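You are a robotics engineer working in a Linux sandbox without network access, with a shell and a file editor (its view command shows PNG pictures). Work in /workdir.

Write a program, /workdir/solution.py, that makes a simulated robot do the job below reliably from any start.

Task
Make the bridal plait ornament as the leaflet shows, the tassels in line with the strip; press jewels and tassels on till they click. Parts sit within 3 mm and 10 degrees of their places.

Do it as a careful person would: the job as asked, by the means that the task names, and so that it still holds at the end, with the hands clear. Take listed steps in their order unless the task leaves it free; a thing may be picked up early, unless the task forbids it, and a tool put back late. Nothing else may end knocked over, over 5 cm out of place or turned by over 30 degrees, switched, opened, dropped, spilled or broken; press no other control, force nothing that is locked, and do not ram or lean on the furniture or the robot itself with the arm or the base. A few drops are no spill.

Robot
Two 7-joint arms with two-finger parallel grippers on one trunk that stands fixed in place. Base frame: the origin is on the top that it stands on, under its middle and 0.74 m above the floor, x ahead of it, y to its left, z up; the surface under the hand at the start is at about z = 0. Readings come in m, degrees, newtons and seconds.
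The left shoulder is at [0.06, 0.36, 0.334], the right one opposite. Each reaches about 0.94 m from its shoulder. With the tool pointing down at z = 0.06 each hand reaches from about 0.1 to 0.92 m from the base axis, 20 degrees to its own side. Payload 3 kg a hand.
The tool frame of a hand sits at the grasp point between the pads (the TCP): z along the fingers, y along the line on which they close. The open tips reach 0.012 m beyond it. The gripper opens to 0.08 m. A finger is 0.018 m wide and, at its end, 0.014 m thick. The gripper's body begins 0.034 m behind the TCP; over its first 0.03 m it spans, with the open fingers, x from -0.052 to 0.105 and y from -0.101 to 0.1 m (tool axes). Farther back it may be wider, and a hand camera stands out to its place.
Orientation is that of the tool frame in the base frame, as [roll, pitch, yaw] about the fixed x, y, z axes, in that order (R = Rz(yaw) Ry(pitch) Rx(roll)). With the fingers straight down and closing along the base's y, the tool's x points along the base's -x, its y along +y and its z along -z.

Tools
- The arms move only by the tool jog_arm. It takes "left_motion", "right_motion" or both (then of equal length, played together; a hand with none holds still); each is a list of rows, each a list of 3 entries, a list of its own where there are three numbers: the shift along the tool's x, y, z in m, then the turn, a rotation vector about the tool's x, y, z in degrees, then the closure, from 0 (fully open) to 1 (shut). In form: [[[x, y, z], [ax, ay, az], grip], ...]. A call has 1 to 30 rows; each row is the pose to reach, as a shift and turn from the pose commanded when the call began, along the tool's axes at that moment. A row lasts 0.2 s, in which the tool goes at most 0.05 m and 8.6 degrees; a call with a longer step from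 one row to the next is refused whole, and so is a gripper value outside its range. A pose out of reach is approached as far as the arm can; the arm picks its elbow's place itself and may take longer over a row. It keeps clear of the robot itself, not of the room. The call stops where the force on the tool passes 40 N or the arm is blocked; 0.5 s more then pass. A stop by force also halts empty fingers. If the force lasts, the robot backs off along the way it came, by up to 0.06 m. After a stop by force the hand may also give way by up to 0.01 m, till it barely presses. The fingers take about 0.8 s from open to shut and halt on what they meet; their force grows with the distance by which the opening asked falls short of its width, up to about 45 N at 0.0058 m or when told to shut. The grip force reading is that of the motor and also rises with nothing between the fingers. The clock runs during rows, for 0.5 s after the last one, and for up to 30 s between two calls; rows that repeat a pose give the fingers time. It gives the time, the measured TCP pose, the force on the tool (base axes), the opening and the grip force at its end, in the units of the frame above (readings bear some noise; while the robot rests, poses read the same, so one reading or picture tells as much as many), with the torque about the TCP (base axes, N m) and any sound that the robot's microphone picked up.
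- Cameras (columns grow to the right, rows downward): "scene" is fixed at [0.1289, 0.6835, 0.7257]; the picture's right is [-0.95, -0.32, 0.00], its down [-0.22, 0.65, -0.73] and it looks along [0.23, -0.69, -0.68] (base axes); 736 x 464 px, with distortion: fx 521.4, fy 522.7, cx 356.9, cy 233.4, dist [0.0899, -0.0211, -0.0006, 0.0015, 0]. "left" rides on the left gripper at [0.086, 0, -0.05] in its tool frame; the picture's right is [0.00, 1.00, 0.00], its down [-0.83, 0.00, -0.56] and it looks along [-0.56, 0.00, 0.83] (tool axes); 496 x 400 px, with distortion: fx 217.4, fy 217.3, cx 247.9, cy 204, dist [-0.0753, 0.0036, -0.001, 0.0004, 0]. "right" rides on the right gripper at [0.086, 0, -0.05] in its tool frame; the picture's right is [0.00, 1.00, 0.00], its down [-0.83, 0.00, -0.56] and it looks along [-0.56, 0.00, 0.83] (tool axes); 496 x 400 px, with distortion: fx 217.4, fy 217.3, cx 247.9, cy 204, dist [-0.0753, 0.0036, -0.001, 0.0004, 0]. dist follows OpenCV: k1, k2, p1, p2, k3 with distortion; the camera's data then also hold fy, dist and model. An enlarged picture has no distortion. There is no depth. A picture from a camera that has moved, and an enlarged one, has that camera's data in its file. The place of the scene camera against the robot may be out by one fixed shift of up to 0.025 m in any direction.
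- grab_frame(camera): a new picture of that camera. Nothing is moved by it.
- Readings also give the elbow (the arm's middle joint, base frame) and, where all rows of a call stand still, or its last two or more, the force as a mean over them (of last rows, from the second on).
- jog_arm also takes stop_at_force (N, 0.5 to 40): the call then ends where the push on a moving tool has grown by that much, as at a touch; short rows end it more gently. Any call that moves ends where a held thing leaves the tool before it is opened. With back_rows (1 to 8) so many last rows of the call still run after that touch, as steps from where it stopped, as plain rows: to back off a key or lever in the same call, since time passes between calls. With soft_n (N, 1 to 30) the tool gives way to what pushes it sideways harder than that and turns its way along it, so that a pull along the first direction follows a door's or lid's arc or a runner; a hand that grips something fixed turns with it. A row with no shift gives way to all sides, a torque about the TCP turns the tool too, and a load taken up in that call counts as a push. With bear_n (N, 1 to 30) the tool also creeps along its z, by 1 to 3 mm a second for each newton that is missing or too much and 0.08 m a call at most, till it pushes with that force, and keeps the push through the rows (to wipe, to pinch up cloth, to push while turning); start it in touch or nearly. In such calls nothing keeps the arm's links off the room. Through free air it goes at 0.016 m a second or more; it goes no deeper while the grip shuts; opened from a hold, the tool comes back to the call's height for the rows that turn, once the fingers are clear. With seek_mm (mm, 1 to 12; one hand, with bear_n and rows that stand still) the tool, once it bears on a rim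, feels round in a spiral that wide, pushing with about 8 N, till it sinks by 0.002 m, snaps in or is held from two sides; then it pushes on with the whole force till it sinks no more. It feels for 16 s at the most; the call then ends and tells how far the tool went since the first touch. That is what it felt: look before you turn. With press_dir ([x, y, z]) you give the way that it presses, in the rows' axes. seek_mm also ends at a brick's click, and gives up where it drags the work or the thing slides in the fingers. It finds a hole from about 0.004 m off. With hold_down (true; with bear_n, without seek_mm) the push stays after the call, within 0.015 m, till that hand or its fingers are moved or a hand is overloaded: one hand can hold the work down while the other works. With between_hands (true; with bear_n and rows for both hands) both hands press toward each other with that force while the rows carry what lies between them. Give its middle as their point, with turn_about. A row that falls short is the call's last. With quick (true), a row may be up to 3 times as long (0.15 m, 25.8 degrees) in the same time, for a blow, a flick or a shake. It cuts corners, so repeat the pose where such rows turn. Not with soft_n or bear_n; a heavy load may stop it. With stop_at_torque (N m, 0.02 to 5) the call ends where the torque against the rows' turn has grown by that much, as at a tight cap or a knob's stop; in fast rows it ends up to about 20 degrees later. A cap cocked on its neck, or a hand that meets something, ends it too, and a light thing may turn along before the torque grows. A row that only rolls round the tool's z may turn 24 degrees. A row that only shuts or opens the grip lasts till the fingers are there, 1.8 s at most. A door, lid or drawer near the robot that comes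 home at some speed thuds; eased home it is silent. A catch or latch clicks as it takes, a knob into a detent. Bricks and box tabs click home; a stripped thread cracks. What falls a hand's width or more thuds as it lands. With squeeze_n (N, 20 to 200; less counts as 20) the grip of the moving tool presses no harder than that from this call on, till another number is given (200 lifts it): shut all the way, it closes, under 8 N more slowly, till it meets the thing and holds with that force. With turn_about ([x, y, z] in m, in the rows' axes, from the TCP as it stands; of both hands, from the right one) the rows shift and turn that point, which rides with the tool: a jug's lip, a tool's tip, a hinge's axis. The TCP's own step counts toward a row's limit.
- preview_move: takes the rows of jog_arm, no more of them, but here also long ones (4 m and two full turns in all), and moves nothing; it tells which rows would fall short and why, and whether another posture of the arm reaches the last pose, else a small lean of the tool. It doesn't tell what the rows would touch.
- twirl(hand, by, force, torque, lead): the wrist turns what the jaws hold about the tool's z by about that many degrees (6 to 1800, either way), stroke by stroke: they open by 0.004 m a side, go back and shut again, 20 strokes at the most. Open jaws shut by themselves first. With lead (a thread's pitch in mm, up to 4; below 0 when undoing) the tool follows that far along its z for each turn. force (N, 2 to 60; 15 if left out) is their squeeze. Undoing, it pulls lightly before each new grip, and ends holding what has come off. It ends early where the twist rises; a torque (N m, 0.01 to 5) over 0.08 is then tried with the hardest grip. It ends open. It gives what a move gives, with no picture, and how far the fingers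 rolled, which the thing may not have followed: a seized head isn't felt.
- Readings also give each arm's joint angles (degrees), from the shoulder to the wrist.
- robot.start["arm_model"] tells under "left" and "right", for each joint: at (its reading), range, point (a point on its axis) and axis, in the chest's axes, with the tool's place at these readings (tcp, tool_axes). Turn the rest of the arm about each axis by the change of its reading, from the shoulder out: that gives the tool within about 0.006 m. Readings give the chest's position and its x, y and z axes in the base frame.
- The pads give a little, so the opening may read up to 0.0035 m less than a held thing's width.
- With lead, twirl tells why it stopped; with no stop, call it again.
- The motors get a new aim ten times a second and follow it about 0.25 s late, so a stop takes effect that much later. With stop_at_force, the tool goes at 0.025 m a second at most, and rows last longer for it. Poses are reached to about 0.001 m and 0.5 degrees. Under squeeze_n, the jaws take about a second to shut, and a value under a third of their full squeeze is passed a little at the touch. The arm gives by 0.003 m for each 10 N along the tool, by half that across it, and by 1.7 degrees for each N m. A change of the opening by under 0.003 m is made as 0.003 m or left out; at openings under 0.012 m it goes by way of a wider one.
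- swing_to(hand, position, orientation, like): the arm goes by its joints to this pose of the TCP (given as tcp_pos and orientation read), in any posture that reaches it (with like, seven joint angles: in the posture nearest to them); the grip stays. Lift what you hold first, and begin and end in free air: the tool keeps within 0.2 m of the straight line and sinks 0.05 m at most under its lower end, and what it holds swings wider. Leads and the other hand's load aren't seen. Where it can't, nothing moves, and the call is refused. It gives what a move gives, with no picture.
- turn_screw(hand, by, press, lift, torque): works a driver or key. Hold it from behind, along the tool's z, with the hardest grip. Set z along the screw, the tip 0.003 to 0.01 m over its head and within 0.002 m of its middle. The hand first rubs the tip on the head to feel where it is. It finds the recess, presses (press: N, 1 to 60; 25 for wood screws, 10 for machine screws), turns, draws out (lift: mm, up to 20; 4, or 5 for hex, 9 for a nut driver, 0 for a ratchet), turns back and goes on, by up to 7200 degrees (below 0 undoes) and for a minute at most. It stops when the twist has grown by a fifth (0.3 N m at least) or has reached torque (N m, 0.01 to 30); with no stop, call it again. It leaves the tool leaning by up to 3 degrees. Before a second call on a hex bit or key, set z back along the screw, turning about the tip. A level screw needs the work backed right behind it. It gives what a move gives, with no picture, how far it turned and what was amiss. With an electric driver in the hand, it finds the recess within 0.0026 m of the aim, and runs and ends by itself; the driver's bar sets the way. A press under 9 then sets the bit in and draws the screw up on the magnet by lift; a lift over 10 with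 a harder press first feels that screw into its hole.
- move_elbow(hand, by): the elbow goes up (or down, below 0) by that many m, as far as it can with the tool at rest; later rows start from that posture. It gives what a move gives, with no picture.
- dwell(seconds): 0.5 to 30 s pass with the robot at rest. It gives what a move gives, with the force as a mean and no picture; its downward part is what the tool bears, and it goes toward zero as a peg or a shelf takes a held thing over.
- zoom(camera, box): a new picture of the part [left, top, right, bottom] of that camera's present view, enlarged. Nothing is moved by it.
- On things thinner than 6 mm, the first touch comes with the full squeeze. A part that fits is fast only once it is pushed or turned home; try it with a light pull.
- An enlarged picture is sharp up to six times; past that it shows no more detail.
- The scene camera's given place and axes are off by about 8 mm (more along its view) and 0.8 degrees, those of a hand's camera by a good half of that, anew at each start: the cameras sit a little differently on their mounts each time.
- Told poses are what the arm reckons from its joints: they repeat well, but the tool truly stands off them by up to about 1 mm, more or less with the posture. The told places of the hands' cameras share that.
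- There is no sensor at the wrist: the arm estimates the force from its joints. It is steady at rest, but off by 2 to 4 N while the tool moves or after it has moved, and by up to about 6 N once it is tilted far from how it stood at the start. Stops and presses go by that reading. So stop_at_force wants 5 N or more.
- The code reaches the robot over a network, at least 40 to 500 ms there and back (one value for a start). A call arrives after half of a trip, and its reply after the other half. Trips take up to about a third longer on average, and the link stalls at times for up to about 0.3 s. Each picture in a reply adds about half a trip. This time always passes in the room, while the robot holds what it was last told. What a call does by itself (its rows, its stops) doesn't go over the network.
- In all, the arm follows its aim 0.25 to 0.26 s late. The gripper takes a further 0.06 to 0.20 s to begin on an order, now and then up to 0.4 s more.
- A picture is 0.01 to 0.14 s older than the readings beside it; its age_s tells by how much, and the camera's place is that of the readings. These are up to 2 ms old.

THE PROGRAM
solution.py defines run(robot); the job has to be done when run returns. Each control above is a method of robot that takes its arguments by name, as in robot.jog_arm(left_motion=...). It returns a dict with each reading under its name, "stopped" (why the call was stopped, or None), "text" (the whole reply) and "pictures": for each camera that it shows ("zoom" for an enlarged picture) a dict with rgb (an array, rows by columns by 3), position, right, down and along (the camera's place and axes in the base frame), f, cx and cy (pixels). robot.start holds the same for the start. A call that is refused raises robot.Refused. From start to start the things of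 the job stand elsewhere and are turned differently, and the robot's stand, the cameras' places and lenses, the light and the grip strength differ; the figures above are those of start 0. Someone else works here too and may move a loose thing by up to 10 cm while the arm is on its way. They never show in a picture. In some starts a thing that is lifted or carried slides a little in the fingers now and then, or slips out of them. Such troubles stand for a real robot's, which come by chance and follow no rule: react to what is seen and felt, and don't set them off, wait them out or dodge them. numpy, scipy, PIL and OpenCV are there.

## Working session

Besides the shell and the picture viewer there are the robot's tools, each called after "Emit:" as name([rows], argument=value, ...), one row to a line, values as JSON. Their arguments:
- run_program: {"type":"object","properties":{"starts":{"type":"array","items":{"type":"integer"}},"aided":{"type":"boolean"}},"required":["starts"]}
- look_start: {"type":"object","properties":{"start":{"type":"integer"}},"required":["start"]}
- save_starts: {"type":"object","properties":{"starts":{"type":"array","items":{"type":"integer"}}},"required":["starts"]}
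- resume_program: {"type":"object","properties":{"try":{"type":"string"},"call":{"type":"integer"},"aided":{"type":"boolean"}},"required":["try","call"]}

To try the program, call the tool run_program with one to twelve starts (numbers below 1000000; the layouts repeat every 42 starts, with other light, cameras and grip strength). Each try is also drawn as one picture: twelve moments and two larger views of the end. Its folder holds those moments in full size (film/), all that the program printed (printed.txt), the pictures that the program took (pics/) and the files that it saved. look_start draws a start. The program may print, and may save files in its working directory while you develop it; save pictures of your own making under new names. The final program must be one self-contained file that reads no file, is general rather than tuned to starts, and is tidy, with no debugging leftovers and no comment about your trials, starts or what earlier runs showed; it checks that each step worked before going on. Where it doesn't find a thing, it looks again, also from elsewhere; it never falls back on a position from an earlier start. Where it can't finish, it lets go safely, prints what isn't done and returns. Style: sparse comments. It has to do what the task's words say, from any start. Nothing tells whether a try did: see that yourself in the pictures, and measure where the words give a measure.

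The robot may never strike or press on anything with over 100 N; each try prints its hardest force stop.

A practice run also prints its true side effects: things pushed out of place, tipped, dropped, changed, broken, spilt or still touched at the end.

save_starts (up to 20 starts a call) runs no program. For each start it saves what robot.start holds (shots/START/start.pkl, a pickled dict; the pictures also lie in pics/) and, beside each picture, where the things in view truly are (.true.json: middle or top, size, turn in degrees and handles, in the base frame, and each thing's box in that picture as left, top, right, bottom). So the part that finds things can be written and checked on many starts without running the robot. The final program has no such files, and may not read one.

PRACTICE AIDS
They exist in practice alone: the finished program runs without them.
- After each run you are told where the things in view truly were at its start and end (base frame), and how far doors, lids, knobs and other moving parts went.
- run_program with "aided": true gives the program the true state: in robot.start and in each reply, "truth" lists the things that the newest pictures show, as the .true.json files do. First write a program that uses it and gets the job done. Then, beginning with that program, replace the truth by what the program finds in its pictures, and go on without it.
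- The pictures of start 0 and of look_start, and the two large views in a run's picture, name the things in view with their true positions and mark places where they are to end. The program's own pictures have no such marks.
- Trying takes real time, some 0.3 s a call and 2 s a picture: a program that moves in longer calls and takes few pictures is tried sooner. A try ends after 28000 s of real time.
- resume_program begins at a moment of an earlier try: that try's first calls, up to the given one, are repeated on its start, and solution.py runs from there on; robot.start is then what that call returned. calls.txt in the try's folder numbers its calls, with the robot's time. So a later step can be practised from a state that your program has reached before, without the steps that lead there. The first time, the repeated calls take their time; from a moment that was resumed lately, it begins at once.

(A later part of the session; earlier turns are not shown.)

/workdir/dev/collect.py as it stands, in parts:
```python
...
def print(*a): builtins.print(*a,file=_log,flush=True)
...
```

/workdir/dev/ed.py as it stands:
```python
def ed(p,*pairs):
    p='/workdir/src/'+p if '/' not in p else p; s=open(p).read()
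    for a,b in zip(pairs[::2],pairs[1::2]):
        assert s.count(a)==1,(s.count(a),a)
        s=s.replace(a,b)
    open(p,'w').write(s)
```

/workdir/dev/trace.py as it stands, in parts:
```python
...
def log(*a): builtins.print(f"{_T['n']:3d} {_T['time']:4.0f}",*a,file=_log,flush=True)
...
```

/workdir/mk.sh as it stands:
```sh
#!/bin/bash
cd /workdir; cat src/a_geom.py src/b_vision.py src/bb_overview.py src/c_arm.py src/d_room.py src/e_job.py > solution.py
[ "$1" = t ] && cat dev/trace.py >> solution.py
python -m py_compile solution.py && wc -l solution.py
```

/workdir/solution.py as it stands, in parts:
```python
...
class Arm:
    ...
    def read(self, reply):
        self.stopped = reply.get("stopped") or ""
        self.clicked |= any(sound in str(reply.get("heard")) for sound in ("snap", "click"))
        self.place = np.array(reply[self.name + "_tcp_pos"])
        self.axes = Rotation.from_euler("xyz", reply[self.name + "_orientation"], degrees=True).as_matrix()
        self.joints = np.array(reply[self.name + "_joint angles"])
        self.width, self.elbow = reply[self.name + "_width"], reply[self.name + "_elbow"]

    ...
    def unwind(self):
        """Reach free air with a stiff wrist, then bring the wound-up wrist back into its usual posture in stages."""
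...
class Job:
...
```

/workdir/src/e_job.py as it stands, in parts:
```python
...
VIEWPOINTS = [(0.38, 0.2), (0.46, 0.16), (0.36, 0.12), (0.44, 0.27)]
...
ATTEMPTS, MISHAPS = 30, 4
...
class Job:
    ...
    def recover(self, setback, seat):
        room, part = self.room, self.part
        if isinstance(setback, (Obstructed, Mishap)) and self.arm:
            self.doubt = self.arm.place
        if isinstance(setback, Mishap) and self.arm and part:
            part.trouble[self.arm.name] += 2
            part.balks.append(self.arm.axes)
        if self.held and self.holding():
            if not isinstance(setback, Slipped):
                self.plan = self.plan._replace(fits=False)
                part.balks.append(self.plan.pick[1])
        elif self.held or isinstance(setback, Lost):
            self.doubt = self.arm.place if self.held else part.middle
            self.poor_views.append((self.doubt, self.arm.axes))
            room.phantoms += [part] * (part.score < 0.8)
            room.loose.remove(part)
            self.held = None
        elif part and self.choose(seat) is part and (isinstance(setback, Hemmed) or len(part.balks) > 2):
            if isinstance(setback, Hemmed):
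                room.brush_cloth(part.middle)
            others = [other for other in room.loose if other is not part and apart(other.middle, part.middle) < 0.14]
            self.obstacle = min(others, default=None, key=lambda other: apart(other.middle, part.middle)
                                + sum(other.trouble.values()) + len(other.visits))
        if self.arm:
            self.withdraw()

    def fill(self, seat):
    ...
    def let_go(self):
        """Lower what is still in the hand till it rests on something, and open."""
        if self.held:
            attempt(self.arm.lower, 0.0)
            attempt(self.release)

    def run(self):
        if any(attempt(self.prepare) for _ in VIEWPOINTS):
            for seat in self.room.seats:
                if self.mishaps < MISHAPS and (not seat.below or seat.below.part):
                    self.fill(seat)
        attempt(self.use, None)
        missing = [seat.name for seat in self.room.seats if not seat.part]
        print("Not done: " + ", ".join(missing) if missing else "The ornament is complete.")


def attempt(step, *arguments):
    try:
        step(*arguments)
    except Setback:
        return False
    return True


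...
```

View /workdir/runs/064_start3004/film.png

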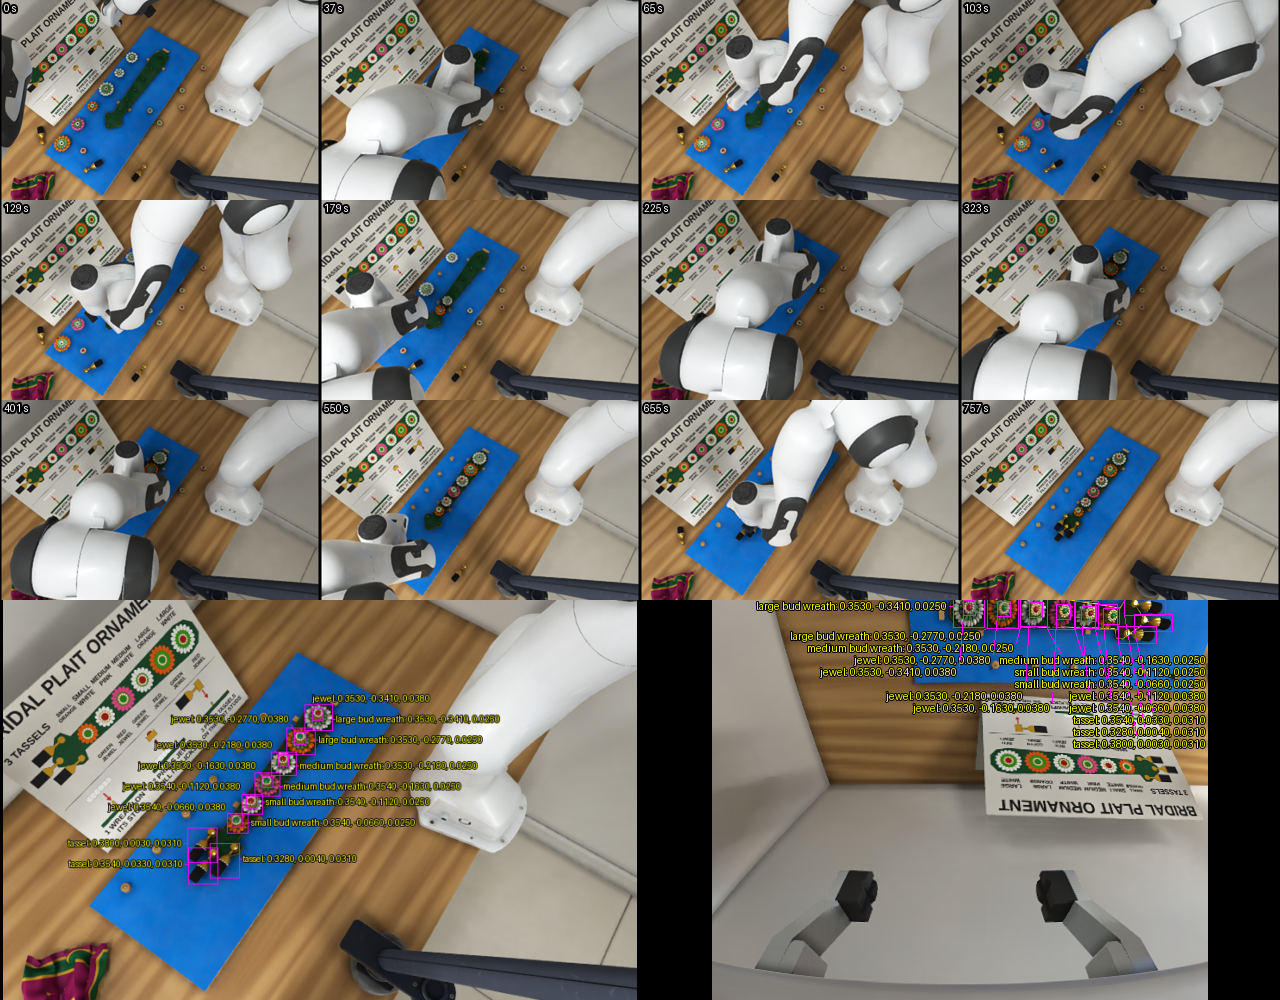

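```bash
cd /workdir && python - <<'E'
exec(open('dev/ed.py').read())
ed('src/e_job.py','''            room.phantoms += [part] * (part.score < 0.8)
''','''            if part.score < 0.8:
                room.phantoms.append(part)
''',
'''    def run(self):
        if any(attempt(self.prepare) for _ in VIEWPOINTS):
            for seat in self.room.seats:
                if self.mishaps < MISHAPS and (not seat.below or seat.below.part):
                    self.fill(seat)
        attempt(self.use, None)
''','''    def assemble(self):
        if any(attempt(self.prepare) for _ in VIEWPOINTS):
            for seat in self.room.seats:
                if self.mishaps < MISHAPS and (not seat.below or seat.below.part):
                    self.fill(seat)

    def run(self):
        try:
            self.assemble()
        except Exception as error:
            print(f"Cannot go on: {error!r}")
            self.let_go()
        attempt(self.use, None)
''')
E
grep -nE "\] \* \(|\) \* \[" src/*.py; ./mk.sh t; python -c "import coverage" 2>&1; cat >> dev/trace.py <<'E'
import sys
_hit=set(); _run=run
def run(robot):
    m=sys.monitoring; m.use_tool_id(3,'cov')
    def line(code,n):
        if code.co_filename.endswith('solution.py'): _hit.add(n)
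        return m.DISABLE
    m.register_callback(3,m.events.LINE,line); m.set_events(3,m.events.LINE)
    _run(robot); open('cov.txt','w').write(' '.join(map(str,sorted(_hit))))
E
./mk.sh t
```

```text
src/d_room.py:20:    return [(FINGER + [0, opening / 2, 0]) * [1, side, 1] for side in (1, -1)]
1791 solution.py
Traceback (most recent call last):
  File "<string>", line 1, in <module>
    import coverage
ModuleNotFoundError: No module named 'coverage'
1800 solution.py
```

Emit:
run_program(starts=[3008,3000,3006,2110,2111,2112], aided=true)

```text
start 3008: the program ran to its end; ended at 641 s after 518 calls; force stops 0; side effects: none; picture: runs/066_start3008/film.png
truly, at the start (base frame, m): large bud wreath middle [0.448, -0.013, 0.028], turned -90.0 degrees; large bud wreath middle [0.448, 0.242, 0.028], turned -59.0 degrees; medium bud wreath middle [0.448, -0.183, 0.028], turned -28.0 degrees; medium bud wreath middle [0.448, 0.157, 0.028], turned 3.0 degrees; small bud wreath middle [0.448, -0.098, 0.028], turned 34.0 degrees; small bud wreath middle [0.448, 0.072, 0.028], turned 65.0 degrees; jewel middle [0.418, -0.277, 0.019], turned 145.0 degrees; jewel middle [0.186, -0.129, 0.007], turned 72.0 degrees; jewel middle [0.209, -0.082, 0.007], turned -70.0 degrees; jewel middle [0.465, -0.264, 0.019], turned -102.0 degrees; jewel middle [0.182, 0.188, 0.007], turned 94.0 degrees; jewel middle [0.207, -0.249, 0.01], turned 91.0 degrees; tassel middle [0.168, 0.255, 0.01], turned 109.0 degrees; tassel middle [0.276, 0.258, 0.022], turned -92.0 degrees; tassel middle [0.236, 0.108, 0.022], turned -99.0 degrees; plait ornament leaflet middle [0.63, -0.056, 0.133], turned -90.0 degrees
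truly, at the end (base frame, m): large bud wreath middle [0.353, -0.244, 0.025], turned -120.0 degrees; large bud wreath middle [0.353, -0.18, 0.025], turned -103.0 degrees; medium bud wreath middle [0.353, -0.12, 0.025], turned 2.0 degrees; medium bud wreath middle [0.353, -0.065, 0.025], turned -12.0 degrees; small bud wreath middle [0.353, -0.014, 0.025], turned 48.0 degrees; small bud wreath middle [0.353, 0.031, 0.025], turned -25.0 degrees; jewel middle [0.353, -0.12, 0.038], turned 145.0 degrees; jewel middle [0.353, -0.065, 0.038], turned -41.0 degrees; jewel middle [0.353, -0.014, 0.038], turned 5.0 degrees; jewel middle [0.353, 0.032, 0.038], turned -87.0 degrees; jewel middle [0.353, -0.243, 0.038], turned 138.0 degrees; jewel middle [0.353, -0.179, 0.038], turned -15.0 degrees; tassel middle [0.378, 0.101, 0.031], turned -90.0 degrees; tassel middle [0.327, 0.101, 0.031], turned -90.0 degrees; tassel middle [0.353, 0.131, 0.031], turned -90.0 degrees
The ornament is complete.

start 3000: the program ran to its end; ended at 736 s after 598 calls; force stops 0; side effects: none; picture: runs/066_start3000/film.png
truly, at the start (base frame, m): large bud wreath middle [0.448, 0.087, 0.028], turned -90.0 degrees; large bud wreath middle [0.448, 0.342, 0.028], turned -59.0 degrees; medium bud wreath middle [0.448, -0.083, 0.028], turned -28.0 degrees; medium bud wreath middle [0.448, 0.257, 0.028], turned 3.0 degrees; small bud wreath middle [0.448, 0.002, 0.028], turned 34.0 degrees; small bud wreath middle [0.448, 0.172, 0.028], turned 65.0 degrees; jewel middle [0.419, -0.193, 0.019], turned -48.0 degrees; jewel middle [0.384, 0.444, 0.007], turned -166.0 degrees; jewel middle [0.168, -0.202, 0.007], turned 161.0 degrees; jewel middle [0.204, -0.186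, 0.011], turned 89.0 degrees; jewel middle [0.176, 0.174, 0.007], turned 47.0 degrees; jewel middle [0.166, -0.062, 0.007], turned 20.0 degrees; tassel middle [0.246, 0.381, 0.022], turned 89.0 degrees; tassel middle [0.232, 0.219, 0.022], turned 61.0 degrees; tassel middle [0.327, 0.31, 0.022], turned 7.0 degrees; silk kerchief middle [0.362, 0.559, 0.026], its own corners [[0.254, 0.54, 0.064], [0.275, 0.655, 0.0], [0.502, 0.521, 0.001], [0.413, 0.435, 0.036]], 27% lying open
truly, at the end (base frame, m): large bud wreath middle [0.355, -0.15, 0.025], turned -134.0 degrees; large bud wreath middle [0.354, -0.086, 0.025], turned -118.0 degrees; medium bud wreath middle [0.354, -0.027, 0.025], turned 18.0 degrees; medium bud wreath middle [0.354, 0.028, 0.025], turned 42.0 degrees; small bud wreath middle [0.354, 0.079, 0.025], turned 93.0 degrees; small bud wreath middle [0.354, 0.125, 0.025], turned 109.0 degrees; jewel middle [0.355, -0.027, 0.038], turned -47.0 degrees; jewel middle [0.355, -0.086, 0.038], turned 112.0 degrees; jewel middle [0.355, -0.15, 0.038], turned 176.0 degrees; jewel middle [0.354, 0.028, 0.038], turned 113.0 degrees; jewel middle [0.354, 0.079, 0.038], turned 47.0 degrees; jewel middle [0.354, 0.125, 0.038], turned 36.0 degrees; tassel middle [0.381, 0.194, 0.031], turned -91.0 degrees; tassel middle [0.328, 0.194, 0.031], turned -90.0 degrees; tassel middle [0.354, 0.224, 0.031], turned -90.0 degrees
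The ornament is complete.

start 3006: the program ran to its end; ended at 616 s after 523 calls; force stops 0; side effects: none; picture: runs/066_start3006/film.png
truly, at the start (base frame, m): large bud wreath middle [0.448, 0.037, 0.028], turned -90.0 degrees; large bud wreath middle [0.448, 0.292, 0.028], turned -59.0 degrees; medium bud wreath middle [0.448, -0.133, 0.028], turned -28.0 degrees; medium bud wreath middle [0.448, 0.207, 0.028], turned 3.0 degrees; small bud wreath middle [0.448, -0.048, 0.028], turned 34.0 degrees; small bud wreath middle [0.448, 0.122, 0.028], turned 65.0 degrees; jewel middle [0.236, -0.156, 0.019], turned -77.0 degrees; jewel middle [0.254, -0.235, 0.019], turned -26.0 degrees; jewel middle [0.427, -0.205, 0.019], turned -44.0 degrees; jewel middle [0.235, 0.01, 0.019], turned -147.0 degrees; jewel middle [0.371, -0.287, 0.019], turned -4.0 degrees; jewel middle [0.175, -0.216, 0.007], turned 78.0 degrees; tassel middle [0.175, 0.175, 0.01], turned -136.0 degrees; tassel middle [0.193, 0.048, 0.016], turned 1.0 degrees; tassel middle [0.211, 0.267, 0.01], turned -86.0 degrees; plait ornament leaflet middle [0.617, 0.016, 0.133], turned -93.0 degrees
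truly, at the end (base frame, m): large bud wreath middle [0.353, -0.199, 0.025], turned -117.0 degrees; large bud wreath middle [0.353, -0.135, 0.025], turned -71.0 degrees; medium bud wreath middle [0.353, -0.075, 0.025], turned 18.0 degrees; medium bud wreath middle [0.352, -0.02, 0.025], turned -12.0 degrees; small bud wreath middle [0.352, 0.03, 0.025], turned 80.0 degrees; small bud wreath middle [0.352, 0.077, 0.025], turned 35.0 degrees; jewel middle [0.352, 0.031, 0.038], turned -62.0 degrees; jewel middle [0.352, -0.02, 0.038], turned -11.0 degrees; jewel middle [0.353, -0.075, 0.038], turned -43.0 degrees; jewel middle [0.352, 0.077, 0.038], turned -131.0 degrees; jewel middle [0.354, -0.198, 0.038], turned -4.0 degrees; jewel middle [0.353, -0.134, 0.038], turned 93.0 degrees; tassel middle [0.377, 0.146, 0.031], turned -89.0 degrees; tassel middle [0.325, 0.146, 0.031], turned -90.0 degrees; tassel middle [0.352, 0.176, 0.031], turned -91.0 degrees
Setback at tassel 1: the tassel is not where it was
The ornament is complete.

start 2110: the program ran to its end; ended at 799 s after 637 calls; force stops 0; side effects: none; picture: runs/066_start2110/film.png
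truly, at the start (base frame, m): large bud wreath middle [0.448, 0.087, 0.028], turned -90.0 degrees; large bud wreath middle [0.448, 0.342, 0.028], turned -59.0 degrees; medium bud wreath middle [0.448, -0.083, 0.028], turned -28.0 degrees; medium bud wreath middle [0.448, 0.257, 0.028], turned 3.0 degrees; small bud wreath middle [0.448, 0.002, 0.028], turned 34.0 degrees; small bud wreath middle [0.448, 0.172, 0.028], turned 65.0 degrees; jewel middle [0.377, -0.251, 0.019], turned 84.0 degrees; jewel middle [0.175, 0.306, 0.007], turned -107.0 degrees; jewel middle [0.212, 0.013, 0.012], turned -112.0 degrees; jewel middle [0.183, -0.131, 0.007], turned -103.0 degrees; jewel middle [0.195, 0.178, 0.007], turned -40.0 degrees; jewel middle [0.266, -0.25, 0.019], turned 115.0 degrees; tassel middle [0.301, 0.263, 0.022], turned 100.0 degrees; tassel middle [0.227, 0.253, 0.022], turned 178.0 degrees; tassel middle [0.247, 0.09, 0.022], turned -135.0 degrees; plait ornament leaflet middle [0.615, 0.08, 0.133], turned -90.0 degrees
truly, at the end (base frame, m): large bud wreath middle [0.352, -0.15, 0.025], turned -136.0 degrees; large bud wreath middle [0.352, -0.086, 0.025], turned -118.0 degrees; medium bud wreath middle [0.351, -0.026, 0.025], turned 2.0 degrees; medium bud wreath middle [0.351, 0.029, 0.025], turned -27.0 degrees; small bud wreath middle [0.35, 0.08, 0.025], turned 79.0 degrees; small bud wreath middle [0.35, 0.126, 0.025], turned 109.0 degrees; jewel middle [0.351, -0.026, 0.038], turned 99.0 degrees; jewel middle [0.351, 0.029, 0.038], turned -142.0 degrees; jewel middle [0.351, 0.08, 0.038], turned -59.0 degrees; jewel middle [0.351, -0.085, 0.038], turned 156.0 degrees; jewel middle [0.352, -0.149, 0.038], turned -89.0 degrees; jewel middle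 [0.35, 0.126, 0.038], turned 130.0 degrees; tassel middle [0.349, 0.225, 0.031], turned -89.0 degrees; tassel middle [0.376, 0.195, 0.031], turned -89.0 degrees; tassel middle [0.324, 0.195, 0.031], turned -90.0 degrees
The ornament is complete.

start 2111: the program ran to its end; ended at 739 s after 574 calls; force stops 0; side effects: none; picture: runs/066_start2111/film.png
truly, at the start (base frame, m): large bud wreath middle [0.448, -0.013, 0.028], turned -90.0 degrees; large bud wreath middle [0.448, 0.242, 0.028], turned -59.0 degrees; medium bud wreath middle [0.448, -0.183, 0.028], turned -28.0 degrees; medium bud wreath middle [0.448, 0.157, 0.028], turned 3.0 degrees; small bud wreath middle [0.448, -0.098, 0.028], turned 34.0 degrees; small bud wreath middle [0.448, 0.072, 0.028], turned 65.0 degrees; jewel middle [0.337, 0.163, 0.019], turned -50.0 degrees; jewel middle [0.172, 0.282, 0.007], turned 156.0 degrees; jewel middle [0.288, 0.032, 0.019], turned -100.0 degrees; jewel middle [0.272, -0.349, 0.019], turned -3.0 degrees; jewel middle [0.268, -0.171, 0.019], turned 13.0 degrees; jewel middle [0.181, 0.129, 0.007], turned -146.0 degrees; tassel middle [0.189, 0.022, 0.01], turned 91.0 degrees; tassel middle [0.205, 0.223, 0.018], turned -156.0 degrees; tassel middle [0.265, 0.099, 0.022], turned -115.0 degrees; plait ornament leaflet middle [0.623, -0.013, 0.133], turned -92.0 degrees
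truly, at the end (base frame, m): large bud wreath middle [0.354, -0.248, 0.025], turned -134.0 degrees; large bud wreath middle [0.353, -0.184, 0.025], turned -103.0 degrees; medium bud wreath middle [0.353, -0.124, 0.025], turned 2.0 degrees; medium bud wreath middle [0.353, -0.069, 0.025], turned -12.0 degrees; small bud wreath middle [0.352, -0.019, 0.025], turned 79.0 degrees; small bud wreath middle [0.352, 0.027, 0.025], turned 20.0 degrees; jewel middle [0.354, -0.248, 0.038], turned -95.0 degrees; jewel middle [0.353, -0.184, 0.038], turned -153.0 degrees; jewel middle [0.353, -0.019, 0.038], turned -115.0 degrees; jewel middle [0.353, -0.069, 0.038], turned 12.0 degrees; jewel middle [0.353, -0.124, 0.038], turned 11.0 degrees; jewel middle [0.352, 0.027, 0.038], turned -175.0 degrees; tassel middle [0.326, 0.097, 0.031], turned -90.0 degrees; tassel middle [0.378, 0.097, 0.031], turned -89.0 degrees; tassel middle [0.352, 0.127, 0.031], turned -89.0 degrees
Setback at red jewel on stud 4: the jewel is not where it was
The ornament is complete.

start 2112: the program ran to its end; ended at 635 s after 501 calls; force stops 0; side effects: none; picture: runs/066_start2112/film.png
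truly, at the start (base frame, m): large bud wreath middle [0.448, 0.087, 0.028], turned -90.0 degrees; large bud wreath middle [0.448, 0.342, 0.028], turned -59.0 degrees; medium bud wreath middle [0.448, -0.083, 0.028], turned -28.0 degrees; medium bud wreath middle [0.448, 0.257, 0.028], turned 3.0 degrees; small bud wreath middle [0.448, 0.002, 0.028], turned 34.0 degrees; small bud wreath middle [0.448, 0.172, 0.028], turned 65.0 degrees; jewel middle [0.198, -0.041, 0.007], turned 5.0 degrees; jewel middle [0.327, 0.345, 0.019], turned -99.0 degrees; jewel middle [0.45, -0.198, 0.019], turned 79.0 degrees; jewel middle [0.165, -0.184, 0.007], turned 5.0 degrees; jewel middle [0.167, 0.268, 0.007], turned 18.0 degrees; jewel middle [0.271, -0.06, 0.019], turned 29.0 degrees; tassel middle [0.265, 0.301, 0.022], turned 46.0 degrees; tassel middle [0.217, 0.209, 0.017], turned -38.0 degrees; tassel middle [0.266, 0.13, 0.022], turned 5.0 degrees; plait ornament leaflet middle [0.612, 0.078, 0.133], turned -90.0 degrees
truly, at the end (base frame, m): large bud wreath middle [0.354, -0.148, 0.025], turned -134.0 degrees; large bud wreath middle [0.354, -0.085, 0.025], turned -120.0 degrees; medium bud wreath middle [0.353, -0.025, 0.025], turned 16.0 degrees; medium bud wreath middle [0.353, 0.03, 0.025], turned -27.0 degrees; small bud wreath middle [0.352, 0.081, 0.025], turned 79.0 degrees; small bud wreath middle [0.352, 0.127, 0.025], turned 109.0 degrees; jewel middle [0.352, 0.081, 0.038], turned 64.0 degrees; jewel middle [0.353, -0.084, 0.038], turned -132.0 degrees; jewel middle [0.353, -0.025, 0.038], turned 82.0 degrees; jewel middle [0.353, 0.03, 0.038], turned 33.0 degrees; jewel middle [0.354, -0.148, 0.038], turned -12.0 degrees; jewel middle [0.352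, 0.127, 0.038], turned 44.0 degrees; tassel middle [0.378, 0.197, 0.031], turned -91.0 degrees; tassel middle [0.325, 0.196, 0.031], turned -89.0 degrees; tassel middle [0.351, 0.226, 0.031], turned -88.0 degrees
The ornament is complete.
```

```bash
cd /workdir && cat > dev/cov.py <<'E'
import sys,glob,ast
hit=set()
for r in sys.argv[1:]:
    for f in glob.glob(f'runs/{r}_*/cov.txt'): hit|=set(map(int,open(f).read().split()))
src=''.join(open(f'src/{n}.py').read() for n in 'a_geom b_vision bb_overview c_arm d_room e_job'.split()); L=src.split('\n')
seen=set()
for fn in ast.walk(ast.parse(src)):
    if isinstance(fn,ast.FunctionDef):
        for s in ast.walk(fn):
            if isinstance(s,ast.stmt) and not hasattr(s,'body') and not (isinstance(s,ast.Expr) and isinstance(s.value,ast.Constant)) and not hit&set(range(s.lineno,s.end_lineno+1)): seen.add((s.lineno,fn.name))
for n,f in sorted(seen): print(n,f,'|',L[n-1].strip()[:100])
E
python dev/cov.py 066; python dev/sum.py 066 300
```

```text
231 __init__ | self.labels, self.pieces = [piece[0] for piece in pieces], [piece[1] for piece in pieces]
232 __init__ | self.points = np.vstack(self.pieces)
233 __init__ | self.ends = np.cumsum([0] + [len(piece) for piece in self.pieces])
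234 __init__ | self.ranks = np.array([piece[2] if len(piece) > 2 else piece[1].mean(0) for piece in pieces])
235 __init__ | self.middle = (self.points.min(0) + self.points.max(0)) / 2
236 __init__ | self.radius = np.linalg.norm(self.points - self.middle, axis=1).max()
322 ball | return lathe([(radius * np.sin(a), radius * np.cos(a)) for a in np.radians([-75, -38, 0, 38, 75])], 
376 wreath | r = diameter / 2
377 wreath | shape = Shape((BODY, lathe([(0.5, r - 3.2), (5.5, r - 0.2), (10.3, r - 4.2)], 24), -UP),
380 wreath | rests = [np.eye(3)] + [turn(25 * level(a)) for a in range(0, 360, 60)]
381 wreath | rim = Handle((0, 0, 3), (2,), diameter - 1, 6, (0, 0, 2), True)
382 wreath | return Kind("wreath", shape, wreath_evidence, rests, [rim], settles=60, fitting_tilt=31, snaps=False
715 jog | raise Setback(str(refusal)) from refusal
736 move | self.aim = self.pose
737 move | raise Setback(f"the {self.name} arm fell short")
771 reaches | return False
815 swing | return self.move((place, axes))
829 stance | joints = self.chain.solve(place, self.axes, joints, [0, 1, 3], lever=0)
829 unwind | joints = self.chain.solve(place, self.axes, joints, [0, 1, 3], lever=0)
830 stance | return place, self.chain.forward(joints)[2], joints
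830 unwind | return place, self.chain.forward(joints)[2], joints
832 unwind | home, axes = self.home(0.2)
833 unwind | self.jog([stance(place, self.joints)[:2] for place in np.linspace(self.place, home, 24)])
835 unwind | self.swing(*stance(home, joints))
870 lattice | sides = [np.linspace(a, b, int(np.ceil(abs(b - a) / step)) + 1) for a, b in (x, y, z)]
871 lattice | return np.array(list(itertools.product(*sides))) * MM
985 brush_cloth | near = fill(np.zeros(GRID, np.float32), point + lathe([(0, 110)]), 1) > 0
986 brush_cloth | self.cloth[near] = 0.8 * morph(self.cloth, cv2.MORPH_ERODE, 7)[near]
1267 go | raise Setback("no free way")
1279 withdraw | arm.unwind()
1323 prepare | raise Setback("the strip is not in sight")
1351 calibrate | raise Setback("too few studs in sight")
1363 calibrate | raise Setback("the studs do not match")
1398 vantage | part.trouble[arm.name] += 4
1399 vantage | raise (Hemmed if sum(part.trouble.values()) > 4 else Setback)(f"no view of the {part.kind.name}")
1474 decide | break
1484 decide | return plan
1490 decide | part.trouble[self.arm.name] += 4
1491 decide | raise Hemmed(f"no way to take the {part.kind.name}")
1504 take | raise Obstructed("the fingers met something")
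1511 take | self.release()
1512 take | raise Setback(f"the grip on the {part.kind.name} failed")
1549 set_down | touched = True
1550 set_down | arm.lift()
1551 set_down | berth = 0.06 if touched else 0.02
1552 set_down | planner.spots = [entry for entry in planner.spots if apart(entry[1], part.visits[-1]) > berth]
1553 set_down | raise Setback("no free place")
1563 find_pin | raise Mishap("the stud is not in sight")
1587 press_home | aside = home + shift * MM * level(heading_of(axes))
1588 press_home | arm.move(*[(at_height(place, tip + 5 * MM), axes) for place in (arm.aim[0], aside)], step=0.005)
1596 press_home | break
1598 press_home | break
1599 press_home | raise Obstructed("no click")
1611 straighten | raise Setback("the tassel has shifted in the fingers")
1631 advance | return self.take_stock(self.overlook())
1639 advance | raise Slipped(f"the {self.part.kind.name} is not in the hand")
1648 recover | self.doubt = self.arm.place
1650 recover | part.trouble[self.arm.name] += 2
1651 recover | part.balks.append(self.arm.axes)
1654 recover | self.plan = self.plan._replace(fits=False)
1655 recover | part.balks.append(self.plan.pick[1])
1660 recover | room.phantoms.append(part)
1665 recover | room.brush_cloth(part.middle)
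1666 recover | others = [other for other in room.loose if other is not part and apart(other.middle, part.middle) < 
1667 recover | self.obstacle = min(others, default=None, key=lambda other: apart(other.middle, part.middle)
1680 fill | break
1690 let_go | attempt(self.arm.lower, 0.0)
1691 let_go | attempt(self.release)
1703 run | print(f"Cannot go on: {error!r}")
1704 run | self.let_go()
1714 attempt | return False
1719 run | Job(robot).run()
##### 066_start2110 637  799 END 22 real 732 cpu 59 MB 522 []
  red jewel 2 | 297:relay(w20 t15>-25)
  green jewel 3 | 351:relay(w20 t-30>-25)
  green jewel 5 | 415:relay(w20 t42>-33); 436:relay(w20 t42>-25)
  tassel 1 | 507:relay(w20 t0>0)
  tassel 3 | 586:relay(w20 t0>0); 603:relay(w20 t0>0); previews=12
##### 066_start2111 574  739 END 15 real 673 cpu 56 MB 522 []
  red jewel 4 | 327:Lost the jewel is not where it was
  green jewel 5 | 372:relay(w20 t-25>-25)
  tassel 2 | 469:relay(w13.5 t0>0)
  tassel 3 | 512:LOC[-1.5, -0.4, 0.9] 165/14; 538:relay(w20 t0>15)
##### 066_start2112 501  635 END 21 real 607 cpu 39 MB 520 []
  tassel 2 | 437:relay(w13.5 t0>-15)
##### 066_start3000 598  736 END 20 real 679 cpu 50 MB 520 []
  green jewel 3 | 326:relay(w20 t0>52)
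  green jewel 5 | 406:relay(w20 t-33>52); 424:relay(w20 t0>52)
  tassel 3 | 547:relay(w68.5 t0>0)
##### 066_start3006 523  616 END 13 real 596 cpu 50 MB 521 []
  tassel 1 | 380:Lost the tassel is not where it was; 394:relay(w68.5 t15>15)
  tassel 2 | 436:relay(w20 t0>-15)
  tassel 3 | 487:relay(w68.5 t-33>-33)
##### 066_start3008 518  641 END 13 real 605 cpu 52 MB 522 []
  green jewel 3 | 300:relay(w20 t42>-33); 315:relay(w20 t52>-25)
  green jewel 5 | 371:relay(w20 t0>52)
  tassel 3 | 479:relay(w20 t-15>-15)
```

```bash
cd /workdir && cat > dev/inject.py <<'E'
import random
_R=random.Random(); _N={}
def _fire(name,p,most):
    if _N.get(name,0)<most and _R.random()<p:
        _N[name]=_N.get(name,0)+1; log('  INJECT',name); return True
def _inj(cls,name,p,most,act):
    f=getattr(cls,name)
    def g(s,*a,**k): return act(f,s,*a,**k) if _fire(name,p,most) else f(s,*a,**k)
    setattr(cls,name,g)
def _with(cls,attr,val):
    def act(f,s,*a,**k):
        old=getattr(cls,attr); setattr(cls,attr,val)
        try: return f(s,*a,**k)
        finally: setattr(cls,attr,old)
    return act
_inj(Job,'prepare',0.4,1,_with(Overview,'strips',lambda s:[]))
_inj(Job,'calibrate',0.3,1,_with(Job,'sight_stud',lambda s,a:[]))
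_inj(Job,'vantage',0.12,3,_with(Job,'way',lambda *a:None))
def _lost(f,s,p,*a):
    p.score=np.float64(0.7); return _with(Shape,'likeness',lambda *a:0.0)(f,s,p,*a)
_inj(Job,'locate',0.08,3,_lost)
_inj(Job,'fit_on',0.1,1,_with(Job,'way',lambda *a:None))
_inj(Job,'set_down',0.3,1,_with(Job,'way',lambda *a:None))
_inj(Job,'find_pin',0.1,1,_with(Shape,'score',lambda *a:0.0))
_inj(Job,'take',0.1,2,_with(Job,'holding',lambda *a:False))
_inj(Job,'decide',0.1,3,_with(Planner,'plans',lambda s:iter(())))
def _unw(f,s,*a): f(s,*a); s.arm.unwind()
_inj(Job,'withdraw',0.06,3,_unw)
_ph=Job.press_home
def _boom(s,*a):
    if sum(not x.part for x in s.room.seats)==1 and _fire('boom',0.5,1): raise ValueError('test')
    return _ph(s,*a)
Job.press_home=_boom
E
./mk.sh t && cat dev/inject.py >> solution.py && python -m py_compile solution.py
```

```text
1800 solution.py
```

Emit:
run_program(starts=[2113,2114,2115,2116], aided=true)

```text
start 2113: the program ran to its end; ended at 1218 s after 937 calls; force stops 0; side effects: none; picture: runs/067_start2113/film.png
truly, at the start (base frame, m): large bud wreath middle [0.448, -0.013, 0.028], turned -90.0 degrees; large bud wreath middle [0.448, 0.242, 0.028], turned -59.0 degrees; medium bud wreath middle [0.448, -0.183, 0.028], turned -28.0 degrees; medium bud wreath middle [0.448, 0.157, 0.028], turned 3.0 degrees; small bud wreath middle [0.448, -0.098, 0.028], turned 34.0 degrees; small bud wreath middle [0.448, 0.072, 0.028], turned 65.0 degrees; jewel middle [0.184, -0.238, 0.007], turned 166.0 degrees; jewel middle [0.2, 0.279, 0.007], turned 67.0 degrees; jewel middle [0.184, -0.324, 0.007], turned -15.0 degrees; jewel middle [0.283, 0.001, 0.019], turned 171.0 degrees; jewel middle [0.34, -0.354, 0.019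], turned -135.0 degrees; jewel middle [0.264, -0.261, 0.019], turned -150.0 degrees; tassel middle [0.346, 0.17, 0.022], turned 172.0 degrees; tassel middle [0.314, 0.267, 0.022], turned 51.0 degrees; tassel middle [0.18, 0.182, 0.01], turned -63.0 degrees; plait ornament leaflet middle [0.621, -0.044, 0.133], turned -89.0 degrees
truly, at the end (base frame, m): large bud wreath middle [0.354, -0.248, 0.025], turned -165.0 degrees; large bud wreath middle [0.353, -0.184, 0.025], turned -103.0 degrees; medium bud wreath middle [0.352, -0.124, 0.025], turned -2.0 degrees; medium bud wreath middle [0.352, -0.069, 0.025], turned -12.0 degrees; small bud wreath middle [0.352, -0.019, 0.025], turned 49.0 degrees; small bud wreath middle [0.351, 0.028, 0.025], turned 95.0 degrees; jewel middle [0.353, -0.124, 0.038], turned 165.0 degrees; jewel middle [0.353, -0.183, 0.038], turned 125.0 degrees; jewel middle [0.353, -0.247, 0.038], turned 45.0 degrees; jewel middle [0.352, -0.069, 0.038], turned 171.0 degrees; jewel middle [0.352, -0.018, 0.038], turned -135.0 degrees; jewel middle [0.352, 0.028, 0.038], turned -120.0 degrees; tassel middle [0.351, 0.127, 0.031], turned -89.0 degrees; tassel middle [0.376, 0.098, 0.03], turned -87.0 degrees; tassel middle [0.326, 0.097, 0.031], turned -90.0 degrees
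Setback at orange wreath on stud 1: the wreath is not where it was
Setback at orange wreath on stud 1: the wreath is not where it was
Setback at white wreath on stud 2: no way to take the wreath
Setback at white wreath on stud 2: the grip on the wreath failed
Setback at white wreath on stud 2: no free way
Setback at white wreath on stud 2: no free place
Setback at white wreath on stud 2: the grip on the wreath failed
Setback at white wreath on stud 2: no view of the jewel
Setback at white wreath on stud 2: no view of the wreath
Setback at white wreath on stud 2: stopped in row 8 (right hand): the held thing left the tool; the commanded pose is now the measured one
Setback at white wreath on stud 2: the wreath is not where it was
Setback at pink wreath on stud 3: the jewel is not where it was
Setback at orange wreath on stud 5: no view of the wreath
Setback at white wreath on stud 6: no way to take the wreath
Setback at white wreath on stud 6: the jewel is not where it was
Setback at green jewel on stud 1: the grip on the jewel failed
Setback at green jewel on stud 1: the jewel is not where it was
Setback at red jewel on stud 2: the jewel is not where it was
Setback at green jewel on stud 5: the jewel is not where it was
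Setback at green jewel on stud 5: the jewel is not where it was
Setback at green jewel on stud 5: no way to take the jewel
Setback at green jewel on stud 5: the jewel is not where it was
Setback at tassel 1: stopped in row 7 (right hand): the held thing left the tool; the commanded pose is now the measured one
Cannot go on: ValueError('test')
Not done: tassel 3

start 2114: the program ran to its end; ended at 1180 s after 821 calls; force stops 0; side effects: none; picture: runs/067_start2114/film.png
truly, at the start (base frame, m): large bud wreath middle [0.448, -0.013, 0.028], turned -90.0 degrees; large bud wreath middle [0.448, 0.242, 0.028], turned -59.0 degrees; medium bud wreath middle [0.448, -0.183, 0.028], turned -28.0 degrees; medium bud wreath middle [0.448, 0.157, 0.028], turned 3.0 degrees; small bud wreath middle [0.448, -0.098, 0.028], turned 34.0 degrees; small bud wreath middle [0.448, 0.072, 0.028], turned 65.0 degrees; jewel middle [0.27, -0.275, 0.019], turned -15.0 degrees; jewel middle [0.199, -0.177, 0.007], turned -156.0 degrees; jewel middle [0.301, -0.394, 0.007], turned 130.0 degrees; jewel middle [0.183, -0.262, 0.007], turned 69.0 degrees; jewel middle [0.183, 0.061, 0.007], turned -132.0 degrees; jewel middle [0.225, 0.022, 0.019], turned 151.0 degrees; tassel middle [0.281, 0.205, 0.022], turned -12.0 degrees; tassel middle [0.161, -0.068, 0.01], turned -134.0 degrees; tassel middle [0.257, 0.133, 0.022], turned 57.0 degrees; plait ornament leaflet middle [0.624, -0.034, 0.133], turned -93.0 degrees
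truly, at the end (base frame, m): large bud wreath middle [0.354, -0.241, 0.025], turned -146.0 degrees; large bud wreath middle [0.353, -0.177, 0.025], turned -102.0 degrees; medium bud wreath middle [0.352, -0.118, 0.025], turned -102.0 degrees; medium bud wreath middle [0.352, -0.063, 0.025], turned 18.0 degrees; small bud wreath middle [0.351, -0.013, 0.025], turned 77.0 degrees; small bud wreath middle [0.351, 0.034, 0.025], turned 49.0 degrees; jewel middle [0.352, -0.012, 0.038], turned 0.0 degrees; jewel middle [0.352, -0.063, 0.038], turned -95.0 degrees; jewel middle [0.353, -0.241, 0.038], turned -105.0 degrees; jewel middle [0.353, -0.177, 0.038], turned 86.0 degrees; jewel middle [0.353, -0.118, 0.038], turned 165.0 degrees; jewel middle [0.352, 0.034, 0.038], turned -149.0 degrees; tassel middle [0.325, 0.103, 0.031], turned -89.0 degrees; tassel middle [0.377, 0.103, 0.031], turned -90.0 degrees; tassel middle [0.351, 0.133, 0.031], turned -89.0 degrees
Setback at orange wreath on stud 1: no free way
Setback at white wreath on stud 2: no view of the wreath
Setback at white wreath on stud 2: no way to take the wreath
Setback at white wreath on stud 2: no way to take the wreath
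Setback at white wreath on stud 2: no free place
Setback at pink wreath on stud 3: no view of the wreath
Setback at white wreath on stud 6: the stud is not in sight
Setback at white wreath on stud 6: the grip on the wreath failed
Setback at white wreath on stud 6: no view of the wreath
Setback at tassel 1: the grip on the tassel failed
Setback at tassel 3: the tassel is not where it was
The ornament is complete.

start 2115: the program ran to its end; ended at 901 s after 703 calls; force stops 0; side effects: none; picture: runs/067_start2115/film.png
truly, at the start (base frame, m): large bud wreath middle [0.448, -0.113, 0.028], turned -90.0 degrees; large bud wreath middle [0.448, 0.142, 0.028], turned -59.0 degrees; medium bud wreath middle [0.448, -0.283, 0.028], turned -28.0 degrees; medium bud wreath middle [0.448, 0.057, 0.028], turned 3.0 degrees; small bud wreath middle [0.448, -0.198, 0.028], turned 34.0 degrees; small bud wreath middle [0.448, -0.028, 0.028], turned 65.0 degrees; jewel middle [0.263, -0.482, 0.007], turned -56.0 degrees; jewel middle [0.198, -0.276, 0.007], turned -133.0 degrees; jewel middle [0.264, -0.246, 0.019], turned 52.0 degrees; jewel middle [0.2, -0.179, 0.007], turned 48.0 degrees; jewel middle [0.313, 0.063, 0.019], turned 3.0 degrees; jewel middle [0.34, -0.435, 0.019], turned 58.0 degrees; tassel middle [0.17, 0.16, 0.01], turned 94.0 degrees; tassel middle [0.235, 0.047, 0.022], turned 147.0 degrees; tassel middle [0.525, 0.19, 0.01], turned -88.0 degrees; plait ornament leaflet middle [0.611, -0.098, 0.133], turned -92.0 degrees
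truly, at the end (base frame, m): large bud wreath middle [0.355, -0.345, 0.025], turned -119.0 degrees; large bud wreath middle [0.353, -0.281, 0.025], turned -85.0 degrees; medium bud wreath middle [0.352, -0.222, 0.025], turned -67.0 degrees; medium bud wreath middle [0.352, -0.167, 0.025], turned -41.0 degrees; small bud wreath middle [0.351, -0.116, 0.025], turned 78.0 degrees; small bud wreath middle [0.351, -0.071, 0.025], turned 108.0 degrees; jewel middle [0.354, -0.345, 0.038], turned -11.0 degrees; jewel middle [0.352, -0.167, 0.038], turned -82.0 degrees; jewel middle [0.352, -0.116, 0.038], turned 67.0 degrees; jewel middle [0.351, -0.07, 0.038], turned 138.0 degrees; jewel middle [0.353, -0.222, 0.038], turned -12.0 degrees; jewel middle [0.353, -0.281, 0.038], turned 103.0 degrees; tassel middle [0.325, -0.001, 0.031], turned -90.0 degrees; tassel middle [0.349, 0.029, 0.031], turned -88.0 degrees; tassel middle [0.377, -0.001, 0.031], turned -90.0 degrees
Setback at pink wreath on stud 3: no view of the wreath
Setback at white wreath on stud 4: no view of the wreath
Setback at orange wreath on stud 5: no free way
Setback at red jewel on stud 4: no view of the jewel
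Setback at red jewel on stud 4: the jewel is not where it was
Setback at red jewel on stud 6: no view of the jewel
Setback at red jewel on stud 6: no view of the jewel
Setback at red jewel on stud 6: the grip on the jewel failed
Setback at tassel 1: the tassel is not where it was
Setback at tassel 1: the tassel is not where it was
Setback at tassel 1: no view of the tassel
The ornament is complete.

start 2116: the program ran to its end; ended at 996 s after 764 calls; force stops 0; side effects: none; picture: runs/067_start2116/film.png
truly, at the start (base frame, m): large bud wreath middle [0.398, 0.037, 0.028], turned -90.0 degrees; large bud wreath middle [0.398, 0.292, 0.028], turned -59.0 degrees; medium bud wreath middle [0.398, -0.133, 0.028], turned -28.0 degrees; medium bud wreath middle [0.398, 0.207, 0.028], turned 3.0 degrees; small bud wreath middle [0.398, -0.048, 0.028], turned 34.0 degrees; small bud wreath middle [0.398, 0.122, 0.028], turned 65.0 degrees; jewel middle [0.238, 0.231, 0.019], turned 152.0 degrees; jewel middle [0.128, -0.089, 0.007], turned -75.0 degrees; jewel middle [0.119, -0.255, 0.007], turned 56.0 degrees; jewel middle [0.177, -0.353, 0.01], turned 132.0 degrees; tassel middle [0.306, 0.226, 0.022], turned -30.0 degrees; tassel middle [0.13, -0.039, 0.01], turned 17.0 degrees; tassel middle [0.184, 0.324, 0.022], turned 123.0 degrees; silk kerchief middle [0.313, 0.509, 0.026], its own corners [[0.205, 0.49, 0.064], [0.225, 0.605, 0.0], [0.453, 0.471, 0.001], [0.363, 0.385, 0.036]], 27% lying open; plait ornament leaflet middle [0.57, 0.019, 0.133], turned -90.0 degrees; red tape gun middle [0.312, 0.713, 0.029], turned 2.0 degrees
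truly, at the end (base frame, m): large bud wreath middle [0.304, -0.198, 0.025], turned -120.0 degrees; large bud wreath middle [0.303, -0.134, 0.025], turned -150.0 degrees; medium bud wreath middle [0.303, -0.074, 0.025], turned -59.0 degrees; medium bud wreath middle [0.302, -0.019, 0.025], turned -27.0 degrees; small bud wreath middle [0.302, 0.032, 0.025], turned 3.0 degrees; small bud wreath middle [0.301, 0.077, 0.025], turned 80.0 degrees; jewel middle [0.303, -0.198, 0.038], turned 122.0 degrees; jewel middle [0.302, -0.019, 0.038], turned -30.0 degrees; jewel middle [0.302, 0.031, 0.038], turned 155.0 degrees; jewel middle [0.302, 0.077, 0.038], turned 85.0 degrees; jewel middle [0.303, -0.074, 0.038], turned 1.0 degrees; jewel middle [0.303, -0.134, 0.038], turned 19.0 degrees; tassel middle [0.301, 0.177, 0.031], turned -90.0 degrees; tassel middle [0.275, 0.147, 0.031], turned -88.0 degrees; tassel middle [0.328, 0.147, 0.031], turned -90.0 degrees
Setback at pink wreath on stud 3: no view of the wreath
Setback at white wreath on stud 4: the stud is not in sight
Setback at white wreath on stud 4: no free place
Setback at orange wreath on stud 5: no view of the wreath
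Setback at red jewel on stud 2: no way to take the jewel
Setback at red jewel on stud 2: no free way
Setback at red jewel on stud 2: no view of the jewel
Setback at red jewel on stud 4: no way to take the jewel
Setback at green jewel on stud 5: the jewel is not where it was
Setback at tassel 2: the grip on the tassel failed
Setback at tassel 2: the grip on the tassel failed
Setback at tassel 2: no way to take the tassel
The ornament is complete.
```

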